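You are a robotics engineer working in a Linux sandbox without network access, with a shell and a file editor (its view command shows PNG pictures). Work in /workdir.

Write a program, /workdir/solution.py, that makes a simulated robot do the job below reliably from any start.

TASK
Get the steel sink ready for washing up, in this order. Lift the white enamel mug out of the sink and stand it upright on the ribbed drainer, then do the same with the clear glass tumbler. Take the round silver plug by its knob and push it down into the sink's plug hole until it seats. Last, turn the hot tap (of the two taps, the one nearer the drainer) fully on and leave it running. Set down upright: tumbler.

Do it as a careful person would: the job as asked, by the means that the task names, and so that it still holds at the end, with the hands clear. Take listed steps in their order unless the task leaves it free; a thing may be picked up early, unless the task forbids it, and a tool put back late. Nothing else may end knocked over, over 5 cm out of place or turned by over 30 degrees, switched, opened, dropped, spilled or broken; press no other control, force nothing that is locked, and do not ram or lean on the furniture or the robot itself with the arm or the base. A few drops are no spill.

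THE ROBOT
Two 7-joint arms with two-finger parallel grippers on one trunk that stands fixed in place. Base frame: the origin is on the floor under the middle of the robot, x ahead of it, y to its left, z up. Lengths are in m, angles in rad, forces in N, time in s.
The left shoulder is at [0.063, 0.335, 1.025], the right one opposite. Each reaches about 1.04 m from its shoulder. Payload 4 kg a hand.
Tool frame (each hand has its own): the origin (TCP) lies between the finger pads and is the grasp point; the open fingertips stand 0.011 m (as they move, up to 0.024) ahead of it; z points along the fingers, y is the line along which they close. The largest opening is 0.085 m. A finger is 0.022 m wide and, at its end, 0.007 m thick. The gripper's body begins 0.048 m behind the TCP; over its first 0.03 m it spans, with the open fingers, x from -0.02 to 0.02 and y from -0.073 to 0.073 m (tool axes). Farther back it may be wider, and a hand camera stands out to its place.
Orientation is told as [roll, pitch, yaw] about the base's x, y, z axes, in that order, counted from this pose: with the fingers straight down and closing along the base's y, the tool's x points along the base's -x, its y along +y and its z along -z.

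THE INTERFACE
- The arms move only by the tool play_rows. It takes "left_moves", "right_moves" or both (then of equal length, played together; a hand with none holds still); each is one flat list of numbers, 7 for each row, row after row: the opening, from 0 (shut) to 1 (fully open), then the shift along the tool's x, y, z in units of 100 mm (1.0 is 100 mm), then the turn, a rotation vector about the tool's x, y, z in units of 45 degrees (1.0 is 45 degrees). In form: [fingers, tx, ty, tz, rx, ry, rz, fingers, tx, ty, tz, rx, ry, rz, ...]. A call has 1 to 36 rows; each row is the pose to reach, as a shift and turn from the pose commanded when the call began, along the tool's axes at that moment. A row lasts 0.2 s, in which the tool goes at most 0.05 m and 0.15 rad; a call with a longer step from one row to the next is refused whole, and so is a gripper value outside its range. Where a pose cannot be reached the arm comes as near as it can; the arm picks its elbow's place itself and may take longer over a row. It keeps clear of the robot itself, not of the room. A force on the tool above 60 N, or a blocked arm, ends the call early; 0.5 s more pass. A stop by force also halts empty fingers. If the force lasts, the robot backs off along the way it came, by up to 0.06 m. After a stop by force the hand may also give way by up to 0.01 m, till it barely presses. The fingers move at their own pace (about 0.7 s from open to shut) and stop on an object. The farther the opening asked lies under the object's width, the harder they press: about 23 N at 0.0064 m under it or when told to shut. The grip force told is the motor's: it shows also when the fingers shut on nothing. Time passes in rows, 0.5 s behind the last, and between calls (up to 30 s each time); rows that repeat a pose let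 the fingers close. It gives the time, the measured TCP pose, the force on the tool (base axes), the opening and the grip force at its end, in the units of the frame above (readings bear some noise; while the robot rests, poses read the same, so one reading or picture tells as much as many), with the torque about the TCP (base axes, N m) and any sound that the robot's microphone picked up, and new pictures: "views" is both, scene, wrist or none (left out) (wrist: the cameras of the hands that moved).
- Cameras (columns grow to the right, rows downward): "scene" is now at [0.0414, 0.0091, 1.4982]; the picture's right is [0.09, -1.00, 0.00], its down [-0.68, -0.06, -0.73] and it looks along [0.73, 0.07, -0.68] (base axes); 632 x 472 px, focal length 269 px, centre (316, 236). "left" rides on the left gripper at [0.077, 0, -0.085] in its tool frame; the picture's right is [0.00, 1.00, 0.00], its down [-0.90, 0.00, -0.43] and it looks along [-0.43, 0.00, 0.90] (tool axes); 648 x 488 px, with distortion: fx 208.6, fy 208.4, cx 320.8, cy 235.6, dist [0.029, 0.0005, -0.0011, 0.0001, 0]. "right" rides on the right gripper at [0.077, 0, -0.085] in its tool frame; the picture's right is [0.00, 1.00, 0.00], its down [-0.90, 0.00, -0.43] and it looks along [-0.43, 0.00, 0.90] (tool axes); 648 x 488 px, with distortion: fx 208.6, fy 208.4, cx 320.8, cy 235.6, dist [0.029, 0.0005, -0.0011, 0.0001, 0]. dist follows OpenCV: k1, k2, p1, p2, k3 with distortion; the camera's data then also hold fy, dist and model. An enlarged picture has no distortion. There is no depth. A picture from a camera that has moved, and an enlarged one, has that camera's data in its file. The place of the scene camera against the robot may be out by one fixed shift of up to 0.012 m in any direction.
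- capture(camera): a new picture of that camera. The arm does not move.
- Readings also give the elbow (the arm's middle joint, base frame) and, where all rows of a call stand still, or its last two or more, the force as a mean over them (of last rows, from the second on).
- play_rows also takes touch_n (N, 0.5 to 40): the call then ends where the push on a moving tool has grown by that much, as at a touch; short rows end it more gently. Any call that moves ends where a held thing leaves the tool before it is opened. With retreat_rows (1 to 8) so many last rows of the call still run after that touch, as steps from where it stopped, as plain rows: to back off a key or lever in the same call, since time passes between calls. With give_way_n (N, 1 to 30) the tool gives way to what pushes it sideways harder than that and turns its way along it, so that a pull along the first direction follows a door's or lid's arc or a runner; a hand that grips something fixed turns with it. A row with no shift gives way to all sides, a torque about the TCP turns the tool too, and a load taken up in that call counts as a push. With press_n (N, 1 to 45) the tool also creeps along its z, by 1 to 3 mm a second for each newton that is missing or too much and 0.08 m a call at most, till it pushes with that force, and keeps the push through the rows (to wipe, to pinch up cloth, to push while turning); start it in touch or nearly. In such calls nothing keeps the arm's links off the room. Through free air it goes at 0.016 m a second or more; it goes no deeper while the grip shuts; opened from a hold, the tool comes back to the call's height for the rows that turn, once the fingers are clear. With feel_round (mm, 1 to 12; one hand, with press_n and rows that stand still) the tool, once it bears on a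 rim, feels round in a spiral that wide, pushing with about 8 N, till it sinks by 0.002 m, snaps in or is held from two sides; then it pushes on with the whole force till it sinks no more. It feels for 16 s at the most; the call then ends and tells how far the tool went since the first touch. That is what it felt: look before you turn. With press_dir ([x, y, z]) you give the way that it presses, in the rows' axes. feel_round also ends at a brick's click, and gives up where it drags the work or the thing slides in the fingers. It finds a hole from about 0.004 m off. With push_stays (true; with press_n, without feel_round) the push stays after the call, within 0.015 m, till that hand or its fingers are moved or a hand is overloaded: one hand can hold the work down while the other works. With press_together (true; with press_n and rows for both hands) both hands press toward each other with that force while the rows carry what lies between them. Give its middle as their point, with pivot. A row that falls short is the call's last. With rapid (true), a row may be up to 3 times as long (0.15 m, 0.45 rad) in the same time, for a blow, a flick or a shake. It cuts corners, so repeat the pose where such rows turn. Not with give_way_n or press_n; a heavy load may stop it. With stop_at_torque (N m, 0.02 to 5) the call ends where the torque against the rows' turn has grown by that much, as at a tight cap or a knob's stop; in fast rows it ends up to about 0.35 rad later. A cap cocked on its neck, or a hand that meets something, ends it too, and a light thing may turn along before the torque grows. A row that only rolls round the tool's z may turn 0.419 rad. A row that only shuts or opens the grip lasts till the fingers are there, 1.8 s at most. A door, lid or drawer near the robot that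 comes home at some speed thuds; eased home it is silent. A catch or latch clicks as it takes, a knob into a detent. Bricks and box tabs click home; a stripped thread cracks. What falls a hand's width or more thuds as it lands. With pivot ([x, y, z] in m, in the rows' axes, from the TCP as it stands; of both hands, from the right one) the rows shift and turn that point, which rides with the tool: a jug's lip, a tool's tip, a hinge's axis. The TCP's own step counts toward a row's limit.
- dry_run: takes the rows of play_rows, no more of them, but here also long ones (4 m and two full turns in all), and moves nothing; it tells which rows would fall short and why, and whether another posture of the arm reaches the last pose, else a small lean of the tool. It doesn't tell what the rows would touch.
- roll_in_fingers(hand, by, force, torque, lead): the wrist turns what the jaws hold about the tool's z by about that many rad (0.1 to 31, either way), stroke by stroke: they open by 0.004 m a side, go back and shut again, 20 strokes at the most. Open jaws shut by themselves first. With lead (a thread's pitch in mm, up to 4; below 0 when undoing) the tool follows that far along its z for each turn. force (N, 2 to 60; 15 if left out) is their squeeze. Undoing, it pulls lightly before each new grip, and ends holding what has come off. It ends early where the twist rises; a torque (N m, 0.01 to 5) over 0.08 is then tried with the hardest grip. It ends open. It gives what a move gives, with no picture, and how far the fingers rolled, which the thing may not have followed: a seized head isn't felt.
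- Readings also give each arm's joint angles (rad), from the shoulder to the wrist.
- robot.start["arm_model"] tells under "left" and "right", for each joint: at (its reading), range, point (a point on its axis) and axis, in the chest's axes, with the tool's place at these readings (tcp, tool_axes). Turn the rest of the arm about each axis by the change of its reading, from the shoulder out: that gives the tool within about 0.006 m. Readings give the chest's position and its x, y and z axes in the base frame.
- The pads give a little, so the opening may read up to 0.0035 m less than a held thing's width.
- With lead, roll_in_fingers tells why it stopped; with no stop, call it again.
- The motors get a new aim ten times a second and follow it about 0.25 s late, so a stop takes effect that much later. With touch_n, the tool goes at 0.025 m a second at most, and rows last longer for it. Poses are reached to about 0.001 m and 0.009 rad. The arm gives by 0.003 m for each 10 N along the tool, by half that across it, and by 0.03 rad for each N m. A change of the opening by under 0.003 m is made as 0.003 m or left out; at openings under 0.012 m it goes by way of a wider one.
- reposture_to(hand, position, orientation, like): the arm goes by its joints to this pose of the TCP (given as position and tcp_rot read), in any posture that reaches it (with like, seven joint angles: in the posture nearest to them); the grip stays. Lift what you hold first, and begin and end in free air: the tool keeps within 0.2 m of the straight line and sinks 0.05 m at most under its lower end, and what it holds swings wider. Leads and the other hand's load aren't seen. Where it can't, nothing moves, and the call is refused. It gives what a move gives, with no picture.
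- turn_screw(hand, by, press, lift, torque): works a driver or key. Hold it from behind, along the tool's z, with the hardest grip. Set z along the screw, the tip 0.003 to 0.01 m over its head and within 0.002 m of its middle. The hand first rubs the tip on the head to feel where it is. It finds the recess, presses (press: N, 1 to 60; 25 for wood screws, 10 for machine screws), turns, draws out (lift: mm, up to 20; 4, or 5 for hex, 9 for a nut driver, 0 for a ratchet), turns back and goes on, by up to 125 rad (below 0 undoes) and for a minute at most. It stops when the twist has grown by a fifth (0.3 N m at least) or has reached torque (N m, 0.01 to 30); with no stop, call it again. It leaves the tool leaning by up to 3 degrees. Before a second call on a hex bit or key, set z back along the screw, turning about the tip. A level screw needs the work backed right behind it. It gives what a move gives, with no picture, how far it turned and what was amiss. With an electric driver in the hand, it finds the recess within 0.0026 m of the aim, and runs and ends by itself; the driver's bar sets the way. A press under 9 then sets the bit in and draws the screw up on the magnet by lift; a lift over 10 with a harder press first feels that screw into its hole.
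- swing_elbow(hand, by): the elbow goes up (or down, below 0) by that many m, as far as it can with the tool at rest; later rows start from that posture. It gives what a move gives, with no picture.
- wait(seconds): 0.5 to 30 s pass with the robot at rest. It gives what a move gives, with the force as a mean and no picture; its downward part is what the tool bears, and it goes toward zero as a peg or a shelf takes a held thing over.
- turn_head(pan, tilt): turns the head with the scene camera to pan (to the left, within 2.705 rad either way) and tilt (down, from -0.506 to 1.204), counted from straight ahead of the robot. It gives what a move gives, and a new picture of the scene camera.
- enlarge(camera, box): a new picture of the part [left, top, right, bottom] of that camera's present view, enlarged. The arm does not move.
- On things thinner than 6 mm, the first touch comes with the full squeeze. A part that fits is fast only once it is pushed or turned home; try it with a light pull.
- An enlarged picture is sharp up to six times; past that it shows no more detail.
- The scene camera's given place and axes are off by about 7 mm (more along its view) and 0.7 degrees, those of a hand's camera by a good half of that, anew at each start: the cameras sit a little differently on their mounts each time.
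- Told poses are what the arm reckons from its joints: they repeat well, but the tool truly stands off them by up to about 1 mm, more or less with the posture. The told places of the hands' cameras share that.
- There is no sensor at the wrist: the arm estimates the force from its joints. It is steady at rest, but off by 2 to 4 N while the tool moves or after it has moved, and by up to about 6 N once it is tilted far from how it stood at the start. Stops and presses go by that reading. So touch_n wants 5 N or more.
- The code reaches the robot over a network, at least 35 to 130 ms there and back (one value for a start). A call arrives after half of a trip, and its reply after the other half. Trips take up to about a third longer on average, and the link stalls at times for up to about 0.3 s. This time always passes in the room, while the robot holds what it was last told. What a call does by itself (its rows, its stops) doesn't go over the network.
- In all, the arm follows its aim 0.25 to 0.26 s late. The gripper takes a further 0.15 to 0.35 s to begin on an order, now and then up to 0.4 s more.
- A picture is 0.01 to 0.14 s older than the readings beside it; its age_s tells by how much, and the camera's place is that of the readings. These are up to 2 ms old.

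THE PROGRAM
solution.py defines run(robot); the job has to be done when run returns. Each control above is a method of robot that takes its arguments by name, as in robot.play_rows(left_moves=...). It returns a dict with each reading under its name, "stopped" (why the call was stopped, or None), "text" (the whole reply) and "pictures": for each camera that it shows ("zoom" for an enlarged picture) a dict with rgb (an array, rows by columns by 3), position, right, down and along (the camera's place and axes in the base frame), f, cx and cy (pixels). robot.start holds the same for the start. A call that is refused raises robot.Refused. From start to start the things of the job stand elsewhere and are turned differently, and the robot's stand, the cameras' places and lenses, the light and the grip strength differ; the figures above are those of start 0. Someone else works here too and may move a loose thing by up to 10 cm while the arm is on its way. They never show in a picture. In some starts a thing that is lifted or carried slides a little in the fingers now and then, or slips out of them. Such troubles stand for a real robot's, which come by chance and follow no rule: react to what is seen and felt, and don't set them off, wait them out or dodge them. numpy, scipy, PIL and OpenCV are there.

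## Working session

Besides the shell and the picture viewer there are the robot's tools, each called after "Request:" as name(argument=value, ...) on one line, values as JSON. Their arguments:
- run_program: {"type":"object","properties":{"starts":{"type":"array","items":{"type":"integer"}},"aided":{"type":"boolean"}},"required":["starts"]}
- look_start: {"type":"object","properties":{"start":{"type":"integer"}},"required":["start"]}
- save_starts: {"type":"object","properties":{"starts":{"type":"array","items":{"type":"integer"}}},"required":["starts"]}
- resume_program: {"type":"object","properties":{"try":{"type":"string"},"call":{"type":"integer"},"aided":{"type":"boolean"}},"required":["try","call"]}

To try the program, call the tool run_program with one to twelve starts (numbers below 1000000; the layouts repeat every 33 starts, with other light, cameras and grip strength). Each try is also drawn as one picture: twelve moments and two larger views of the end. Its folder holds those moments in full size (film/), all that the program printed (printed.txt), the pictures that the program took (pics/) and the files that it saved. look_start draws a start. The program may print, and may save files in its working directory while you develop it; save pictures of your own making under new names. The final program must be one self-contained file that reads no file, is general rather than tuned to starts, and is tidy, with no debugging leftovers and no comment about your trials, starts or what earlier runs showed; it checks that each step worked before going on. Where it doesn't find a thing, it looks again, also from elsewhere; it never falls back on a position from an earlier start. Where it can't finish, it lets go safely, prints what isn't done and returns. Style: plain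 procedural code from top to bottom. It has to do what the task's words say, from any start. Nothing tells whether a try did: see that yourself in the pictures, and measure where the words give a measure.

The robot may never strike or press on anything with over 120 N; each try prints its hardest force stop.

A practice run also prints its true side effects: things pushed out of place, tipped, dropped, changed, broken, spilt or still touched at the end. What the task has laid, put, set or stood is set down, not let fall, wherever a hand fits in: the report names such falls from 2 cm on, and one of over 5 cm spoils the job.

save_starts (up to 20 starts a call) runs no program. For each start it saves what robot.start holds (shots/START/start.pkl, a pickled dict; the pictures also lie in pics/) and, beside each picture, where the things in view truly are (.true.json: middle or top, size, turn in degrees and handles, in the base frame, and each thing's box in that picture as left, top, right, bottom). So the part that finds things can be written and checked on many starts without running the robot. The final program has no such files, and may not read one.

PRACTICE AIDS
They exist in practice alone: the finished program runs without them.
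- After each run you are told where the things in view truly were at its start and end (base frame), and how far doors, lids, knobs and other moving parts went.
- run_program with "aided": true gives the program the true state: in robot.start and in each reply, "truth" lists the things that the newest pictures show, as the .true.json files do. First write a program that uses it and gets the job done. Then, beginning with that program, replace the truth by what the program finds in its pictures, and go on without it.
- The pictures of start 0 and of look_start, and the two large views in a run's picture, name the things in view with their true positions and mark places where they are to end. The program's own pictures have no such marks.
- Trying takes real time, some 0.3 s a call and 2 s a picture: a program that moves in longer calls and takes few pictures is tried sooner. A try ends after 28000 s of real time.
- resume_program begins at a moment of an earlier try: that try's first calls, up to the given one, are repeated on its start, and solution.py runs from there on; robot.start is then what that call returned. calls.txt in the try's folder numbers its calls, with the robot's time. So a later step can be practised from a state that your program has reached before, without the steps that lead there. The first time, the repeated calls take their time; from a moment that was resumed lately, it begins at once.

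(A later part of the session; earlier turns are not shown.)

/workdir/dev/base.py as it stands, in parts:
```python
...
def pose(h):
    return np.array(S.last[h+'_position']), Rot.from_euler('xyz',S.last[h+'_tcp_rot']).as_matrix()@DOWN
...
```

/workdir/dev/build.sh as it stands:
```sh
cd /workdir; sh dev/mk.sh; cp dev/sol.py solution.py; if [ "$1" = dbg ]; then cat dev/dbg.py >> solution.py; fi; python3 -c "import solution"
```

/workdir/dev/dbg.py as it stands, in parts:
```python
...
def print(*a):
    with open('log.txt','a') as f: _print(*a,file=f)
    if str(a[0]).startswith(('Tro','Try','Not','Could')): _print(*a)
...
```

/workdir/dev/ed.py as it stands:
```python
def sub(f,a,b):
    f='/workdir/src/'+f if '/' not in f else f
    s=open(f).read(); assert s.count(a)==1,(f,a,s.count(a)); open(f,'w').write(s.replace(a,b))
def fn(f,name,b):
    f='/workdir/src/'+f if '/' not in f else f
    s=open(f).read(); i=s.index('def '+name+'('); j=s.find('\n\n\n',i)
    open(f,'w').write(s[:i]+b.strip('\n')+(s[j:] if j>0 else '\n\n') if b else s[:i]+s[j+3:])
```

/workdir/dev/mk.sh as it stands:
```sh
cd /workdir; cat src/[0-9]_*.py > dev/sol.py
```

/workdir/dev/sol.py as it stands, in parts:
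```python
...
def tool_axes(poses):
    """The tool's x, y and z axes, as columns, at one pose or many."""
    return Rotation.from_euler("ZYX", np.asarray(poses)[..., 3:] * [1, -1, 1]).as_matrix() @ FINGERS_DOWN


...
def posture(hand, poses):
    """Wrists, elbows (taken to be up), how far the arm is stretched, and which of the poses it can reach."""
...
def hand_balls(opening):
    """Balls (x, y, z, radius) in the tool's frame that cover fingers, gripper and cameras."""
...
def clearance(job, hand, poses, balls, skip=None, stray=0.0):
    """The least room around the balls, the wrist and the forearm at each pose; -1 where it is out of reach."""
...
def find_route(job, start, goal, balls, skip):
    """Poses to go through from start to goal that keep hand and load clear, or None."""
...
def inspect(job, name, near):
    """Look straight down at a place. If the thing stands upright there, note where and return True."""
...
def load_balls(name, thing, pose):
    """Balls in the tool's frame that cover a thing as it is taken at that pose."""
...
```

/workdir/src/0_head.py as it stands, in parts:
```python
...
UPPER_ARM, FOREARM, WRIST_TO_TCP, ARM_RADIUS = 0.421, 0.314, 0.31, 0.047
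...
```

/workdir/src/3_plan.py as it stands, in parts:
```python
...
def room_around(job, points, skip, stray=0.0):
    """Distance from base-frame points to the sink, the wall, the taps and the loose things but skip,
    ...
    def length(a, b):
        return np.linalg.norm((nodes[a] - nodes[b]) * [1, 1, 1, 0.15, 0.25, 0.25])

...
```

```bash
cd /workdir && cat src/0_head.py src/1_geo.py src/3_plan.py; sed -n 100,112p runs/036_start295/calls.txt | cut -c1-400
```

```text
"""Get a steel sink ready for washing up.

The mug and then the tumbler go from the bowl to the drainer, the plug is pushed into
the plug hole, and the hot tap is turned fully on.

A hand's pose is the array [x, y, z, yaw, lean, roll]: the TCP in the base frame, the
bearing on which the hand camera stands out, how far the fingers lean from straight down
toward that bearing, and their roll to the side.
The sink's own frame lies under the plug hole, with x toward the taps and y toward the drainer.
"""
import heapq
import itertools
from contextlib import suppress
from types import SimpleNamespace

import cv2
import numpy as np
from scipy.ndimage import map_coordinates
from scipy.spatial.transform import Rotation

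# The shape of the sink unit, in its own frame. Areas are (x from, x to, y from, y to).
BOWL = (-0.272, 0.208, -0.286, 0.286)
DRAINER = (-0.262, 0.244, 0.316, 0.827)
WORKTOP = (-0.305, 0.293, -0.337, 0.873)
BOWL_Z, DRAINER_Z, WORKTOP_Z = 0.617, 0.895, 0.902
TAP_X, TAP_Y, SPOKE_Z, CAP_Z = 0.26, 0.09, 1.076, 1.085
# From how far beside its middle the bowl or the drainer is looked over.
OVERVIEWS = ((0.0, 0.08), (-0.04, -0.08), (-0.12, 0.0))

# The loose things: outer radius and height.
RADIUS = {"mug": 0.044, "tumbler": 0.040, "plug": 0.034}
HEIGHT = {"mug": 0.080, "tumbler": 0.092, "plug": 0.027}
# How far someone else may have moved a loose thing since it was last seen.
STRAY = 0.1
# A plug that has fallen on its knob and tipped: the slope of its disc and the height of the disc's middle.
UPTURNED_SLOPE, UPTURNED_HEIGHT = 0.7, 0.023

# The circles by which things are told: (radius, height over the thing's foot, weight).
# A weight below 0 stands for a circle that the thing does not have.
CIRCLES = {
    "mug": [(0.0435, 0.079, 0.7), (0.039, 0.078, 0.35), (0.029, 0.078, -0.2)],
    "tumbler": [(0.0382, 0.091, 1.1), (0.0448, 0.091, -0.5), (0.026, 0.091, -0.2)],
    "plug": [(0.033, 0.006, 0.55), (0.027, 0.008, 0.45), (0.009, 0.026, 0.25)],
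    "plug hole": [(0.045, 0.001, 0.4), (0.0308, 0.001, 0.4), (0.020, 0.001, 0.3)],
    "knob": [(0.009, 0.026, 1.0)],
    "strainer": [(0.020, 0.001, 1.0)],
}

# The robot.
SIDE = {"left": 1, "right": -1}
UPPER_ARM, FOREARM, WRIST_TO_TCP, ARM_RADIUS = 0.421, 0.314, 0.31, 0.047
LONGEST_STRETCH = 0.722
FULL_OPENING, PINCH_OPENING = 0.085, 0.044
# How far the fingers may lean to push the plug home, to lift a vessel, and to pinch anything at all.
STEEPEST_PUSH, STEEPEST_LIFT, STEEPEST_PINCH = 0.3, 0.6, 1.05
# How far the hand comes straight down on a thing, and goes straight up off it.
HOVER = 0.1
FINGERS_DOWN = np.diag([1.0, -1.0, -1.0])


# ---------------------------------------------------------------- geometry

def wrap(angle):
    return (angle + np.pi) % (2 * np.pi) - np.pi


def turn_z(angle):
    return Rotation.from_euler("z", angle).as_matrix()


def bearing(angle):
    """The level unit vector(s) on that bearing."""
    return np.stack([np.cos(angle), np.sin(angle), np.zeros_like(angle)], axis=-1)


def from_sink(sink, points):
    return np.asarray(points, float) @ turn_z(sink[2]).T + [sink[0], sink[1], 0.0]


def to_sink(sink, points):
    return (np.asarray(points, float) - [sink[0], sink[1], 0.0]) @ turn_z(sink[2])


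def depth_inside(area, points, corner=0.05):
    """How far points of the sink's frame lie inside an area with round corners (below 0: outside)."""
    x = np.abs(points[..., 0] - (area[0] + area[1]) / 2) - (area[1] - area[0]) / 2 + corner
    y = np.abs(points[..., 1] - (area[2] + area[3]) / 2) - (area[3] - area[2]) / 2 + corner
    return corner - np.hypot(np.maximum(x, 0), np.maximum(y, 0)) - np.minimum(np.maximum(x, y), 0)


def level_distance(a, b):
    return np.linalg.norm(np.asarray(a)[..., :2] - np.asarray(b)[..., :2], axis=-1)


def grid(*axes):
    return np.array(list(itertools.product(*axes)), float)


def tool_axes(poses):
    """The tool's x, y and z axes, as columns, at one pose or many."""
    return Rotation.from_euler("ZYX", np.asarray(poses)[..., 3:] * [1, -1, 1]).as_matrix() @ FINGERS_DOWN


def pose_of(position, axes, near_yaw):
    yaw, pitch, roll = Rotation.from_matrix(axes @ FINGERS_DOWN).as_euler("ZYX")
    return np.array([*position, near_yaw + wrap(yaw - near_yaw), -pitch, roll])


def shifted(poses, by):
    return poses + np.append(by, np.zeros(3))


def raised(poses, by):
    return shifted(poses, [0, 0, by])


# ---------------------------------------------------------------- reach and room

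def shoulder(hand):
    return np.array([0.063, 0.335 * SIDE[hand], 1.025])


def arm_bearing(hand, points):
    offset = np.asarray(points)[..., :3] - shoulder(hand)
    return np.arctan2(offset[..., 1], offset[..., 0])


def make_poses(hand, points, yaws, leans, in_tool):
    """Poses that bring the tool-frame point in_tool to the given points, with the wrist least twisted."""
    poses = np.zeros((len(yaws), 6))
    poses[:, 3], poses[:, 4] = yaws, leans
    poses[:, :3] = points - tool_axes(poses) @ in_tool
    ahead = arm_bearing(hand, poses)
    poses[:, 3] = ahead + wrap(yaws - ahead)
    return poses


def posture(hand, poses):
    """Wrists, elbows (taken to be up), how far the arm is stretched, and which of the poses it can reach."""
    pointing = tool_axes(poses)[:, :, 2]
    wrist = poses[:, :3] - WRIST_TO_TCP * pointing
    stretch = np.linalg.norm(wrist - shoulder(hand), axis=1)
    out = (wrist - shoulder(hand)) / stretch[:, None]
    up = [0, 0, 1] - out * out[:, 2:]
    up /= np.linalg.norm(up, axis=1, keepdims=True)
    along = np.minimum((stretch ** 2 + UPPER_ARM ** 2 - FOREARM ** 2) / (2 * stretch), UPPER_ARM)[:, None]
    elbow = shoulder(hand) + along * out + np.sqrt(UPPER_ARM ** 2 - along ** 2) * up
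    bend = np.arccos(np.clip(np.sum((wrist - elbow) * pointing, axis=1) / FOREARM, -1, 1))
    twist = np.abs(poses[:, 3] - arm_bearing(hand, wrist))
    return wrist, elbow, stretch, (stretch > 0.3) & (stretch < LONGEST_STRETCH) & (bend < 1.97) & (twist < 2.5)


def hand_balls(opening):
    """Balls (x, y, z, radius) in the tool's frame that cover fingers, gripper and cameras."""
    balls = [(0, 0, -0.075, 0.028), (0.083, 0, -0.098, 0.028)]
    balls += [(0, 0, z, ARM_RADIUS) for z in (-0.115, -0.15, -0.185)]
    balls += [(x, y, -0.092, 0.018) for x, y, _ in 0.038 * bearing(np.radians(np.arange(90, 271, 30.0)))]
    balls += [(0.058, y, -0.15, 0.024) for y in (-0.033, 0, 0.033)]
    for side in (-1, 1):
        balls += [(0, side * (opening / 2 + 0.003), 0.010, 0.012), (0, side * (opening / 2 + 0.006), -0.012, 0.013),
                  (0, side * (opening / 2 + 0.014), -0.035, 0.018), (0, side * (0.03 + 0.3 * opening), -0.062, 0.02)]
    return np.array(balls)


def room_around(job, points, skip, stray=0.0):
    """Distance from base-frame points to the sink, the wall, the taps and the loose things but skip,
    wherever those may be within stray of their last places."""
    local = to_sink(job.sink, points)
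    x, y, z = np.moveaxis(local, -1, 0)
    inside = depth_inside(BOWL, local)
    top = np.where(depth_inside(DRAINER, local) > 0.01, DRAINER_Z, WORKTOP_Z)
    gaps = [np.where(z > top, np.hypot(np.maximum(inside, 0), z - top), np.minimum(inside, z - BOWL_Z)),
            WORKTOP[1] + 0.01 - x,
            np.hypot(np.hypot(x - TAP_X, np.abs(y) - TAP_Y), np.maximum(z - SPOKE_Z + 0.01, 0)) - 0.04,
            np.hypot(np.hypot(x - np.clip(x, 0.115, TAP_X), np.abs(y) - TAP_Y), z - np.clip(z, 1.0, 1.03)) - 0.02]
    for name, thing in job.things.items():
        if name != skip:
            posts = [(thing.foot, RADIUS[name])]
            if name == "mug":
                posts.append((thing.foot, 0.076) if thing.handle is None
                             else (thing.foot + 0.058 * bearing(thing.handle), 0.018))
            for foot, radius in posts:
                beside, over = level_distance(points, foot) - radius - stray, z - foot[2] - HEIGHT[name]
                gaps.append(np.where(over > 0, np.hypot(np.maximum(beside, 0), over), beside))
    return np.min(gaps, axis=0)


def clearance(job, hand, poses, balls, skip=None, stray=0.0):
    """The least room around the balls, the wrist and the forearm at each pose; -1 where it is out of reach."""
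    wrist, elbow, _, reached = posture(hand, poses)
    result = np.full(len(poses), -1.0)
    if reached.any():
        poses, wrist, elbow = poses[reached], wrist[reached], elbow[reached]
        axes = tool_axes(poses)
        middles = poses[:, None, :3] + np.einsum("nij,mj->nmi", axes, balls[:, :3])
        arm = np.concatenate([np.linspace(wrist + 0.09 * axes[:, :, 2], wrist, 3, endpoint=False, axis=1),
                              np.linspace(wrist, elbow, 8, axis=1)], axis=1)
        # The arm is wider along the wrist's hinge than across it.
        hinge = np.cross(wrist - elbow, axes[:, :, 2])[:, None]
        hinge *= 0.014 / (np.linalg.norm(hinge, axis=2, keepdims=True) + 1e-9)
        room = room_around(job, np.concatenate([middles, arm + hinge, arm - hinge], axis=1), skip, stray)
        result[reached] = (room - np.append(balls[:, 3], [ARM_RADIUS] * 2 * arm.shape[1])).min(axis=1)
    return result


def strain(job, hand, poses, balls, skip=None, least=0.006):
    """A cost for each pose that grows with tight room, a stretched arm and a twisted wrist,
    and near poses that the hand has failed to reach."""
    room = clearance(job, hand, poses, balls, skip)
    stretch = posture(hand, poses)[2]
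    cost = (25 * np.maximum(0.035 - room, 0) + 8 * np.maximum(stretch - 0.695, 0)
            + 0.06 * np.abs(poses[:, 3] - arm_bearing(hand, poses)))
    for missed in job.missed[hand]:
        cost += np.maximum(1 - np.linalg.norm((poses - missed) * [10, 10, 10, 0.7, 5, 0], axis=1), 0)
    return np.where(room > least, cost, np.inf)


def find_route(job, start, goal, balls, skip):
    """Poses to go through from start to goal that keep hand and load clear, or None."""
    hubs = from_sink(job.sink, grid((-0.16, -0.04), (-0.12, 0.0, 0.14, 0.34), (0.85, 1.03, 1.1, 1.16)))
    nodes = [start, goal]
    for end in (start, goal):
        nodes += [raised(end, z - end[2]) for z in (0.83, 0.9, 1.03, 1.1, 1.16) if z > end[2]]
        nodes += [np.append(hub, end[3:]) for hub in hubs]
    nodes = np.array(nodes)
    room = clearance(job, job.hand, nodes, balls, skip)

    def length(a, b):
        return np.linalg.norm((nodes[a] - nodes[b]) * [1, 1, 1, 0.15, 0.25, 0.25])

    def is_clear(a, b, margin, stray):
        leg = np.linspace(nodes[a], nodes[b], int(length(a, b) / 0.01) + 2)
        rooms = clearance(job, job.hand, leg, balls, skip, stray)
        return rooms[1:].min() > max(min(margin, rooms[0], rooms[-1]) - 0.004, -0.5)

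    for margin, stray in ((0.03, STRAY), (0.03, STRAY / 2), (0.03, 0), (0.012, 0)):
        queue, done = [(0.0, 0.0, [0])], set()
        while queue:
            _, gone, path = heapq.heappop(queue)
            here = path[-1]
            if here in done or (here and not all(is_clear(*path[-2:], margin, by) for by in {0, stray})):
                continue
            if here == 1:
                return list(nodes[path[1:]])
            done.add(here)
            for node in range(1, len(nodes)):
                if node not in done and (node == 1 or room[node] > margin):
                    cost = gone + length(here, node) + 0.03
                    heapq.heappush(queue, (cost + length(node, 1), cost, path + [node]))
    return None


def foot_in_tool(name, side, lean):
    """Where a thing's foot is in the tool's frame: the plug is pinched by its knob, a vessel by its wall."""
    up = np.array([np.sin(lean), 0, -np.cos(lean)])
    if name == "plug":
        return np.array([-0.004 * lean, 0, 0.013 + 0.003 * lean]) - 0.022 * up
    under_rim = np.interp(lean, (0, STEEPEST_LIFT, STEEPEST_PINCH), (0.04, 0.026, 0))
    return np.array([0, side * (RADIUS[name] - 0.003), 0]) - (HEIGHT[name] - under_rim) * up


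def end_strain(job, hand, poses, name, opening=PINCH_OPENING):
    """The strain of coming straight down on a thing, or with it, at each pose."""
    balls = hand_balls(opening)
    return np.maximum(strain(job, hand, poses, balls[balls[:, 2] < -0.02], name),
                      strain(job, hand, raised(poses, HOVER), balls, name))


def plan_carry(job, name, foot, spots, spot_costs, steepest):
    """The easiest way to take a thing that stands at foot and stand it on one of the spots, or None."""
    yaws = np.radians(np.arange(0, 360, 10.0))
    spot_of, turn_of = grid(range(len(spots)), range(0, len(yaws), 2)).astype(int).T
    handle = job.things[name].handle if foot is job.things[name].foot else None
    sides = (0,) if name == "plug" else (-1, 1)
    best = None
    for lean, hand, side in itertools.product(np.arange(0, steepest + 0.01, 0.075), SIDE, sides):
        held = foot_in_tool(name, side, lean)
        takes = make_poses(hand, foot, yaws, lean, held)
        take_costs = end_strain(job, hand, takes, name) + 1.2 * lean + 0.05 * (hand != job.hand)
        if handle is not None:
            apart = np.abs(wrap(yaws + side * np.pi / 2 - handle))
            take_costs += np.where(apart < 0.8, np.inf, 0.4 * np.maximum(1.3 - apart, 0))
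        if take_costs.min() >= (best.cost if best else np.inf):
            continue
        puts = make_poses(hand, spots[spot_of], yaws[turn_of], lean, held)
        put_costs = end_strain(job, hand, puts, name) + spot_costs[spot_of]
        take = takes[np.argmin(take_costs)]
        put_costs += 0.03 * np.abs(puts[:, 3] - take[3])
        cost = take_costs.min() + put_costs.min()
        if cost < (best.cost if best else np.inf):
            best = SimpleNamespace(cost=cost, hand=hand, held=held, take=take, put=puts[np.argmin(put_costs)])
    return best


def plan_turn_over(job, spot, rise, spots):
    """The easiest way to take an upturned plug across its disc and lean the hand till the knob is uppermost,
    or else to lay it on another spot, crosswise to the sink, from where that is easier. None if there is none."""
    held, choices = np.array([0, 0, 0.006]), []
    leans = np.arange(-0.6, 1.31, 0.1)
    facing, take_leans = grid(np.radians(np.arange(0, 360, 20)), leans[leans < 0.85]).T
    spot_of, yaws, put_leans = grid(range(len(spots)), np.radians(np.arange(0, 360, 20)), leans).T
    swing = put_leans - take_leans[:, None]
    tilt_left = np.pi - UPTURNED_SLOPE * np.cos(facing)[:, None] - swing
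    askew = np.abs(np.sin(facing))[:, None]
    outcome = 3 * askew + np.select([(tilt_left < 1.0) & (askew < 0.1), swing == 0],
                                    [3 * tilt_left, 5 + np.abs(np.cos(yaws - job.sink[2]))], np.inf)
    for hand in SIDE:
        takes = make_poses(hand, spot + [0, 0, UPTURNED_HEIGHT], rise + facing, take_leans, held)
        puts = make_poses(hand, spots[spot_of.astype(int)] + [0, 0, 0.026], yaws, put_leans, held)
        costs = (outcome + end_strain(job, hand, takes, "plug", FULL_OPENING)[:, None]
                 + end_strain(job, hand, puts, "plug", FULL_OPENING) + 2 * np.abs(puts[:, 2] - spot[2]))
        take, put = np.unravel_index(np.argmin(costs), costs.shape)
        choices.append(SimpleNamespace(cost=costs.min(), hand=hand, held=held, take=takes[take], put=puts[put]))
    best = min(choices, key=lambda choice: choice.cost)
    return best if best.cost < np.inf else None


def plan_view(job, target, eye, half):
    """The hand and pose whose camera comes nearest to eye and sees half around target past the fingers."""
    options = grid(np.linspace(-0.16, 0.12, 8), np.linspace(-0.12, 0.12, 7),
                   np.radians(np.arange(-90, 91, 30)), np.arange(0, 0.8, 0.15))
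    eyes = eye + np.pad(options[:, :2], ((0, 0), (0, 1))) @ turn_z(job.sink[2]).T
    choices = []
    for hand in SIDE:
        poses = make_poses(hand, eyes, options[:, 2] + job.sink[2], options[:, 3], job.mounts[hand]["position"])
        sight = np.einsum("nji,nj->ni", tool_axes(poses), target - eyes)
        hidden = np.hypot(np.maximum(np.arctan2(half - sight[:, 0], sight[:, 2]) - 0.58, 0),
                          np.maximum(np.arctan2(half + sight[:, 0], sight[:, 2]) - 0.40, 0))
        costs = (strain(job, hand, poses, hand_balls(FULL_OPENING), least=0.025) + 4 * level_distance(eyes, eye)
                 + 3 * hidden + half * np.abs(options[:, 2]) + 0.1 * options[:, 3] + 0.35 * (hand != job.hand))
        choices.append((costs.min(), hand, poses[np.argmin(costs)]))
    cost, hand, pose = min(choices, key=lambda choice: choice[0])
    if np.isinf(cost):
        raise RuntimeError("no hand can get a view of the place")
    return hand, pose

100 168.5 s enlarge
101 172.1 s play_rows
102 172.2 s enlarge
103 174.1 s play_rows
104 175.4 s play_rows
105 177.4 s play_rows
106 178.9 s play_rows
107 182.1 s play_rows
108 185.2 s play_rows
109 188.1 s play_rows
110 189.7 s play_rows
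111 197.2 s play_rows
112 198.6 s play_rows
```

```bash
cd /workdir && sh dev/mk.sh && cat > dev/r295.py <<'EOF'
import sys; sys.path.insert(0,'dev')
from sol import *
np.set_printoptions(precision=3, suppress=True, linewidth=150)
job = SimpleNamespace(hand="right", sink=np.array([0.5629,-0.537,-0.7909]), missed={"left":[], "right":[]},
  things={"mug":SimpleNamespace(foot=np.array([0.8429,-0.2356,0.895]),handle=1.222),
          "tumbler":SimpleNamespace(foot=np.array([0.7311,-0.1254,0.895]),handle=None),
          "plug":SimpleNamespace(foot=np.array([0.8739,-0.0541,0.895]),handle=None)})
take=np.array([0.8653,-0.051,0.9299,-0.3491,0.825,0])
balls=np.vstack([hand_balls(0.0207), load_balls("plug", job.things["plug"], take)])
for lean in (0.817,0.825,0.833):
    start=np.array([0.8651,-0.0514,1.0285,-0.3496,lean,0])
    goal=np.array([0.6258,-0.3991,0.6919,0.3491,0.825,0])
    print(lean, posture("right", start[None])[2:], clearance(job,"right",start[None],balls,"plug"))
    route=find_route(job,start,goal,balls,"plug")
    print(np.array(route))
    p=start
    for q in route:
        print("  min room", clearance(job,"right",np.linspace(p,q,60)[1:],balls,"plug").min()); p=q
EOF
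python3 dev/r295.py; cat dev/mc.py; grep -n "clearance(" src/*.py
```

```text
0.817 (array([0.724]), array([False])) [-1.]
[[ 0.626 -0.399  0.692  0.349  0.825  0.   ]]
  min room -0.16704795107996184
0.825 (array([0.723]), array([False])) [-1.]
[[ 0.626 -0.399  0.692  0.349  0.825  0.   ]]
  min room -0.16711902585590366
0.833 (array([0.721]), array([ True])) [0.079]
[[ 0.777 -0.269  1.1   -0.35   0.833  0.   ]
 [ 0.634 -0.41   1.03  -0.35   0.833  0.   ]
 [ 0.626 -0.399  0.692  0.349  0.825  0.   ]]
  min room 0.03538998621752152
  min room 0.07430472390215148
  min room 0.0219179005523193
"""offline planning check: all layouts, things displaced at random"""
import os; os.environ['OMP_NUM_THREADS']='1'; os.environ['OPENBLAS_NUM_THREADS']='1'
import sys,json,pickle; sys.path.insert(0,'/workdir/dev')
import sol
from sol import *
np.set_printoptions(precision=3,suppress=True,linewidth=200)
def layout(i):
    T={}
    for c in ['scene','left','right']:
        for t in json.load(open(f'/workdir/shots/{i}/pics/000_{c}.true.json'))['things']: T[t['name']]=t
    s=pickle.load(open(f'/workdir/shots/{i}/start.pkl','rb'))
    h=T['catering sink plug hole']; th={}
    for n,k in (('mug','enamel mug'),('tumbler','tumbler'),('plug','plug')):
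        c=np.array(T[k]['centre']); c[2]=DRAINER_Z if n=='plug' else BOWL_Z; y=np.radians(T[k]['yaw'])
        if n=='mug': c-=.016*bearing(y)
        th[n]=SimpleNamespace(foot=c,handle=y if n=='mug' else None)
    return SimpleNamespace(missed={'left':[],'right':[]},sink=np.array([*h['top'][:2],np.radians(h['yaw']+90)]),hand='right',things=th,hole=np.array(h['top']),mounts={k:camera_mount(s,k) for k in SIDE},log=[],load=None,pose=ready_pose('right'))
def go(job,hand,goal,balls,skip=None):
    if hand!=job.hand:
        if find_route(job,job.pose,ready_pose(job.hand),hand_balls(.085),None) is None: raise RuntimeError('no way home')
        job.hand=hand; job.pose=ready_pose(hand)
    if find_route(job,job.pose,goal,balls,skip) is None: raise RuntimeError('no route')
    job.pose=goal
def seek(job,name):
    top=job.things[name].foot+[0,0,HEIGHT[name]]
    h,p=plan_view(job,top,top+[0,0,.25],.09); go(job,h,p,hand_balls(.085)); return True
def pinch(job,name,plan): go(job,plan.hand,raised(plan.take,HOVER),hand_balls(.044)); job.pose=plan.take; job.cur=name
def carry(job,name,plan,push=0):
    pinch(job,name,plan); t=job.things[name]; job.load=SimpleNamespace(name=name); job.pose=carried_over(job,plan.take)
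    go(job,plan.hand,carried_over(job,plan.put),np.vstack([hand_balls(.015),load_balls(name,t,plan.take)]),name)
    job.things[name]=SimpleNamespace(foot=plan.put[:3]+tool_axes(plan.put)@plan.held,handle=None if t.handle is None else t.handle+plan.put[3]-plan.take[3])
    job.log.append(f'{name[0]}{plan.hand[0].upper()}{plan.cost:.1f}')
def feel(job,goal,*a):
    d=goal[:3]-job.pose[:3]; d[2]=0; job.things[job.cur].foot=job.things[job.cur].foot+d; job.pose=raised(goal,HOVER); job.log.append('slide-'+job.cur)
sol.seek=seek; sol.carry=carry; sol.pinch=pinch; sol.feel_toward=feel; sol.let_go=lambda j:None; sol.present_pose=lambda j:j.pose
def shove(job,name,rng):
    t=job.things[name]; A=BOWL if t.foot[2]<.7 else DRAINER
    for _ in range(100):
        f=t.foot+rng.uniform(.03,.1)*bearing(rng.uniform(0,6.28))
        if depth_inside(A,to_sink(job.sink,f))>RADIUS[name]+.01 and all(np.linalg.norm(f-o.foot)>.1 for k,o in job.things.items() if k!=name):
            t.foot=f; job.log.append(f'*{name[0]}{to_sink(job.sink,f)[:2]}'); return
def plug(job): seek(job,'plug'); return bring(job,'plug',job.hole[None],np.zeros(1),STEEPEST_PUSH)
def trial(i,seed):
    job=layout(i); rng=np.random.default_rng(seed*100+i)
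    for name,step in (('mug',lambda:stand_on_drainer(job,'mug')),('tumbler',lambda:stand_on_drainer(job,'tumbler')),('plug',lambda:plug(job))):
        if seed:
            shove(job,name,rng)
            if name=='plug': shove(job,rng.choice(['mug','tumbler']),rng)
        for _ in range(6):
            try:
                if step(): break
            except RuntimeError as e:
                job.log.append(f'<{e}>')
                if job.log[-2:-1]==job.log[-1:]: return False,job
        else: return False,job
    return True,job
if __name__=='__main__':
    for seed in eval(sys.argv[1]):
        for i in eval(sys.argv[2]):
            ok,job=trial(i,seed); print('ok  ' if ok else 'FAIL',seed,i,*job.log,flush=True)
src/3_plan.py:73:def clearance(job, hand, poses, balls, skip=None, stray=0.0):
src/3_plan.py:94:    room = clearance(job, hand, poses, balls, skip)
src/3_plan.py:111:    room = clearance(job, job.hand, nodes, balls, skip)
src/3_plan.py:118:        rooms = clearance(job, job.hand, leg, balls, skip, stray)
src/6_task.py:217:    if clearance(job, job.hand, pose[None], hand_balls(PINCH_OPENING), job.load and job.load.name)[0] < 0.02:
```

```bash
cd /workdir && cp -r src dev/src_036 && cat > /tmp/e.py <<'EOF'
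import sys; sys.path.insert(0,'/workdir/dev')
from ed import *
F='3_plan.py'
import inspect; print(inspect.getsource(sub))
EOF
python3 /tmp/e.py; cat dev/ed.py; nproc
```

```text
def sub(f,a,b):
    f='/workdir/src/'+f if '/' not in f else f
    s=open(f).read(); assert s.count(a)==1,(f,a,s.count(a)); open(f,'w').write(s.replace(a,b))

def sub(f,a,b):
    f='/workdir/src/'+f if '/' not in f else f
    s=open(f).read(); assert s.count(a)==1,(f,a,s.count(a)); open(f,'w').write(s.replace(a,b))
def fn(f,name,b):
    f='/workdir/src/'+f if '/' not in f else f
    s=open(f).read(); i=s.index('def '+name+'('); j=s.find('\n\n\n',i)
    open(f,'w').write(s[:i]+b.strip('\n')+(s[j:] if j>0 else '\n\n') if b else s[:i]+s[j+3:])
2
```

```bash
cd /workdir && cat > /tmp/e.py <<'EOF'
import sys; sys.path.insert(0,'/workdir/dev')
from ed import *
F='3_plan.py'
fn(F,'clearance','''
def clearance(job, hand, poses, balls, skip=None, stray=0.0):
    """The least room around the balls, the wrist and the forearm at each pose."""
    wrist, elbow = posture(hand, poses)[:2]
    axes = tool_axes(poses)
    middles = poses[:, None, :3] + np.einsum("nij,mj->nmi", axes, balls[:, :3])
    arm = np.concatenate([np.linspace(wrist + 0.09 * axes[:, :, 2], wrist, 3, endpoint=False, axis=1),
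                          np.linspace(wrist, elbow, 8, axis=1)], axis=1)
    # The arm is wider along the wrist's hinge than across it.
    hinge = np.cross(wrist - elbow, axes[:, :, 2])[:, None]
    hinge *= 0.014 / (np.linalg.norm(hinge, axis=2, keepdims=True) + 1e-9)
    room = room_around(job, np.concatenate([middles, arm + hinge, arm - hinge], axis=1), skip, stray)
    return (room - np.append(balls[:, 3], [ARM_RADIUS] * 2 * arm.shape[1])).min(axis=1)
''')
sub(F,'''    room = clearance(job, hand, poses, balls, skip)
    stretch = posture(hand, poses)[2]
''','''    stretch, reached = posture(hand, poses)[2:]
    room = np.zeros(len(poses))
    if reached.any():
        room[reached] = clearance(job, hand, poses[reached], balls, skip)
''')
sub(F,'''        leg = np.linspace(nodes[a], nodes[b], int(length(a, b) / 0.01) + 2)
        rooms = clearance(job, job.hand, leg, balls, skip, stray)
        return rooms[1:].min() > max(min(margin, rooms[0], rooms[-1]) - 0.004, -0.5)
''','''        """Whether a leg stays in reach and keeps the margin, or the room at its tighter end.
        From an end that has no room it must lead away."""
        leg = np.linspace(nodes[a], nodes[b], int(length(a, b) / 0.01) + 2)
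        reached = posture(job.hand, leg)[3]
        if not reached[np.argmax(reached):].all():
            return False
        rooms = clearance(job, job.hand, leg, balls, skip, stray)
        gain = np.linspace(0, 0.2 * length(a, b), len(leg))
        needed = np.minimum(rooms[0] + gain, rooms[-1] + gain[::-1])
        return (rooms > np.minimum(needed, np.clip(needed.min(), 0.006, margin)) - 0.004).all()
''')
sub(F,'''    room = clearance(job, job.hand, nodes, balls, skip)
''','''    room = np.where(posture(job.hand, nodes)[3], clearance(job, job.hand, nodes, balls, skip), 0)
''')
sub('/workdir/dev/mc.py','''    if find_route(job,job.pose,goal,balls,skip) is None: raise RuntimeError('no route')
''','''    p=job.pose+np.random.uniform(-1,1,6)*[.0015,.0015,.0015,.009,.009,.009]
    route=find_route(job,p,goal,balls,skip)
    if route is None: raise RuntimeError('no route')
    for q in route:
        m=clearance(job,hand,np.linspace(p,q,80),balls,skip)
        if m.min()<0.004: job.log.append(f'TIGHT{m.min():.3f}({m[0]:.3f},{m[-1]:.3f})')
        p=q
''')
EOF
python3 /tmp/e.py && sh dev/mk.sh && python3 dev/r295.py && (time python3 dev/mc.py "range(0,2)" "range(0,33)" > /tmp/mc1.txt & python3 dev/mc.py "range(2,4)" "range(0,33)" > /tmp/mc2.txt; wait); cat /tmp/mc1.txt /tmp/mc2.txt | grep -c '^ok'; cat /tmp/mc1.txt /tmp/mc2.txt | grep -E 'FAIL|TIGHT|<'
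```

```text
0.817 (array([0.724]), array([False])) [0.08]
[[ 0.777 -0.269  1.16  -0.35   0.817  0.   ]
 [ 0.634 -0.41   1.03  -0.35   0.817  0.   ]
 [ 0.626 -0.399  0.692  0.349  0.825  0.   ]]
  min room 0.05293684274141492
  min room 0.10488079204378198
  min room 0.0219179005523193
0.825 (array([0.723]), array([False])) [0.08]
[[ 0.777 -0.269  1.16  -0.35   0.825  0.   ]
 [ 0.634 -0.41   1.03  -0.35   0.825  0.   ]
 [ 0.626 -0.399  0.692  0.349  0.825  0.   ]]
  min room 0.052944449467507114
  min room 0.10476046674137365
  min room 0.0219179005523193
0.833 (array([0.721]), array([ True])) [0.079]
[[ 0.777 -0.269  1.16  -0.35   0.833  0.   ]
 [ 0.634 -0.41   1.03  -0.35   0.833  0.   ]
 [ 0.626 -0.399  0.692  0.349  0.825  0.   ]]
  min room 0.052953710236970104
  min room 0.10464064702850745
  min room 0.0219179005523193
132
ok   0 3 mL0.6 TIGHT-0.005(-0.005,0.124) tR1.1 pL0.6
ok   0 6 TIGHT-0.002(-0.002,0.055) mR1.0 tR0.6 pL0.2 pR0.1
ok   0 9 TIGHT0.002(0.005,0.060) mR1.2 tR0.8 pL0.1 pR0.1
ok   0 14 mL0.4 TIGHT0.001(0.001,0.112) tR1.1 pR0.2
ok   0 24 mR1.0 TIGHT-0.004(-0.004,0.043) tR0.5 tL0.1 pL0.4 pR0.1
ok   0 26 mL0.1 TIGHT0.004(0.004,0.124) tR0.9 pL0.6
ok   1 2 *m[0.043 0.176] mL0.4 *t[-0.213 -0.127] TIGHT0.003(0.003,0.124) tL0.8 *p[-0.158  0.583] *m[0.04  0.517] pL0.3 pR0.1
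ok   1 8 *m[-0.029 -0.012] mL0.5 *t[-0.221 -0.177] TIGHT-0.004(-0.004,0.169) tL0.9 *p[-0.187  0.56 ] *m[-0.056  0.524] pL0.6
ok   1 13 *m[0.022 0.201] mL0.6 *t[-0.057 -0.228] TIGHT0.002(0.002,0.119) tR0.8 *p[-0.157  0.374] *t[-0.09   0.542] pR0.3
ok   1 20 *m[0.054 0.019] mR0.9 *t[-0.22   0.091] TIGHT-0.004(-0.004,0.124) tL0.4 *p[-0.116  0.601] *m[-0.065  0.404] pL0.2 pR0.1
ok   1 26 *m[-0.098  0.055] mL0.1 *t[ 0.124 -0.232] TIGHT-0.002(-0.002,0.124) tR1.0 *p[0.04  0.377] *t[-0.163  0.372] pL0.6
ok   2 2 *m[0.027 0.216] TIGHT-0.011(-0.011,0.045) mL0.4 *t[-0.149 -0.234] TIGHT-0.004(-0.004,0.074) tR0.4 tL0.2 *p[-0.154  0.433] *t[-0.115  0.703] pL0.1 pR0.1
ok   2 22 *m[-0.079 -0.026] mL0.5 *t[ 0.153 -0.085] TIGHT0.000(0.000,0.110) tR1.3 *p[0.123 0.43 ] *m[-0.073  0.547] pL0.7 pR0.1
ok   2 31 *m[0.046 0.064] mR0.8 *t[-0.217 -0.214] TIGHT-0.000(-0.000,0.090) tR1.2 tR0.7 *p[-0.188  0.536] *t[-0.132  0.422] pR1.0 pR0.0
ok   3 20 *m[ 0.054 -0.024] mR0.9 *t[-0.216  0.051] TIGHT-0.001(-0.001,0.053) tL0.6 *p[-0.115  0.601] *m[-0.095  0.427] pL0.2 pR0.1
ok   3 25 *m[-0.049 -0.054] mR1.2 *t[-0.212 -0.149] TIGHT0.003(0.003,0.121) tL0.9 *p[0.042 0.535] *m[-0.138  0.428] pL0.4 pR0.1
ok   3 29 *m[-0.217  0.129] TIGHT0.002(0.002,0.144) mL0.2 *t[-0.009 -0.036] tL0.9 *p[0.038 0.369] *t[0.084 0.556] pL0.5 pR0.1
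ok   3 31 *m[-0.075  0.076] mR0.8 *t[-0.22  -0.186] TIGHT-0.004(-0.004,0.060) tR1.1 *p[-0.203  0.518] *m[0.002 0.49 ] pR1.2 pR0.0
real	1m17.097s
user	1m13.334s
sys	0m3.332s
```

```bash
cd /workdir && grep -H -E "Trouble|^  !" runs/036_*/log.txt | cut -c1-200; sh dev/build.sh dbg
```

```text
runs/036_start222/log.txt:Trouble: the mug is no longer where it was.
runs/036_start222/log.txt:  ! call 107 ['stopped in row 5 (right hand): the held thing left the tool; the commanded pose is now the measured one']
runs/036_start222/log.txt:Trouble: stopped in row 5 (right hand): the held thing left the tool; the commanded pose is now the measured one.
runs/036_start222/log.txt:Trouble: the tumbler has slid far down in the fingers.
runs/036_start224/log.txt:Trouble: the plug is no longer where it was.
runs/036_start226/log.txt:Trouble: the tumbler is no longer where it was.
runs/036_start230/log.txt:Trouble: the mug is no longer where it was.
runs/036_start230/log.txt:  ! call 141 ['stopped in row 7 (left hand): the held thing left the tool; the commanded pose is now the measured one']
runs/036_start230/log.txt:Trouble: stopped in row 7 (left hand): the held thing left the tool; the commanded pose is now the measured one.
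runs/036_start295/log.txt:  ! call 107 ['stopped in row 13 (right hand): the force on the tool passed its limit at 65 N (the readings are from after the stop); the commanded pose is now the measured o
runs/036_start295/log.txt:Trouble: stopped in row 13 (right hand): the force on the tool passed its limit at 65 N (the readings are from after the stop); the commanded pose is now the measured one.
```

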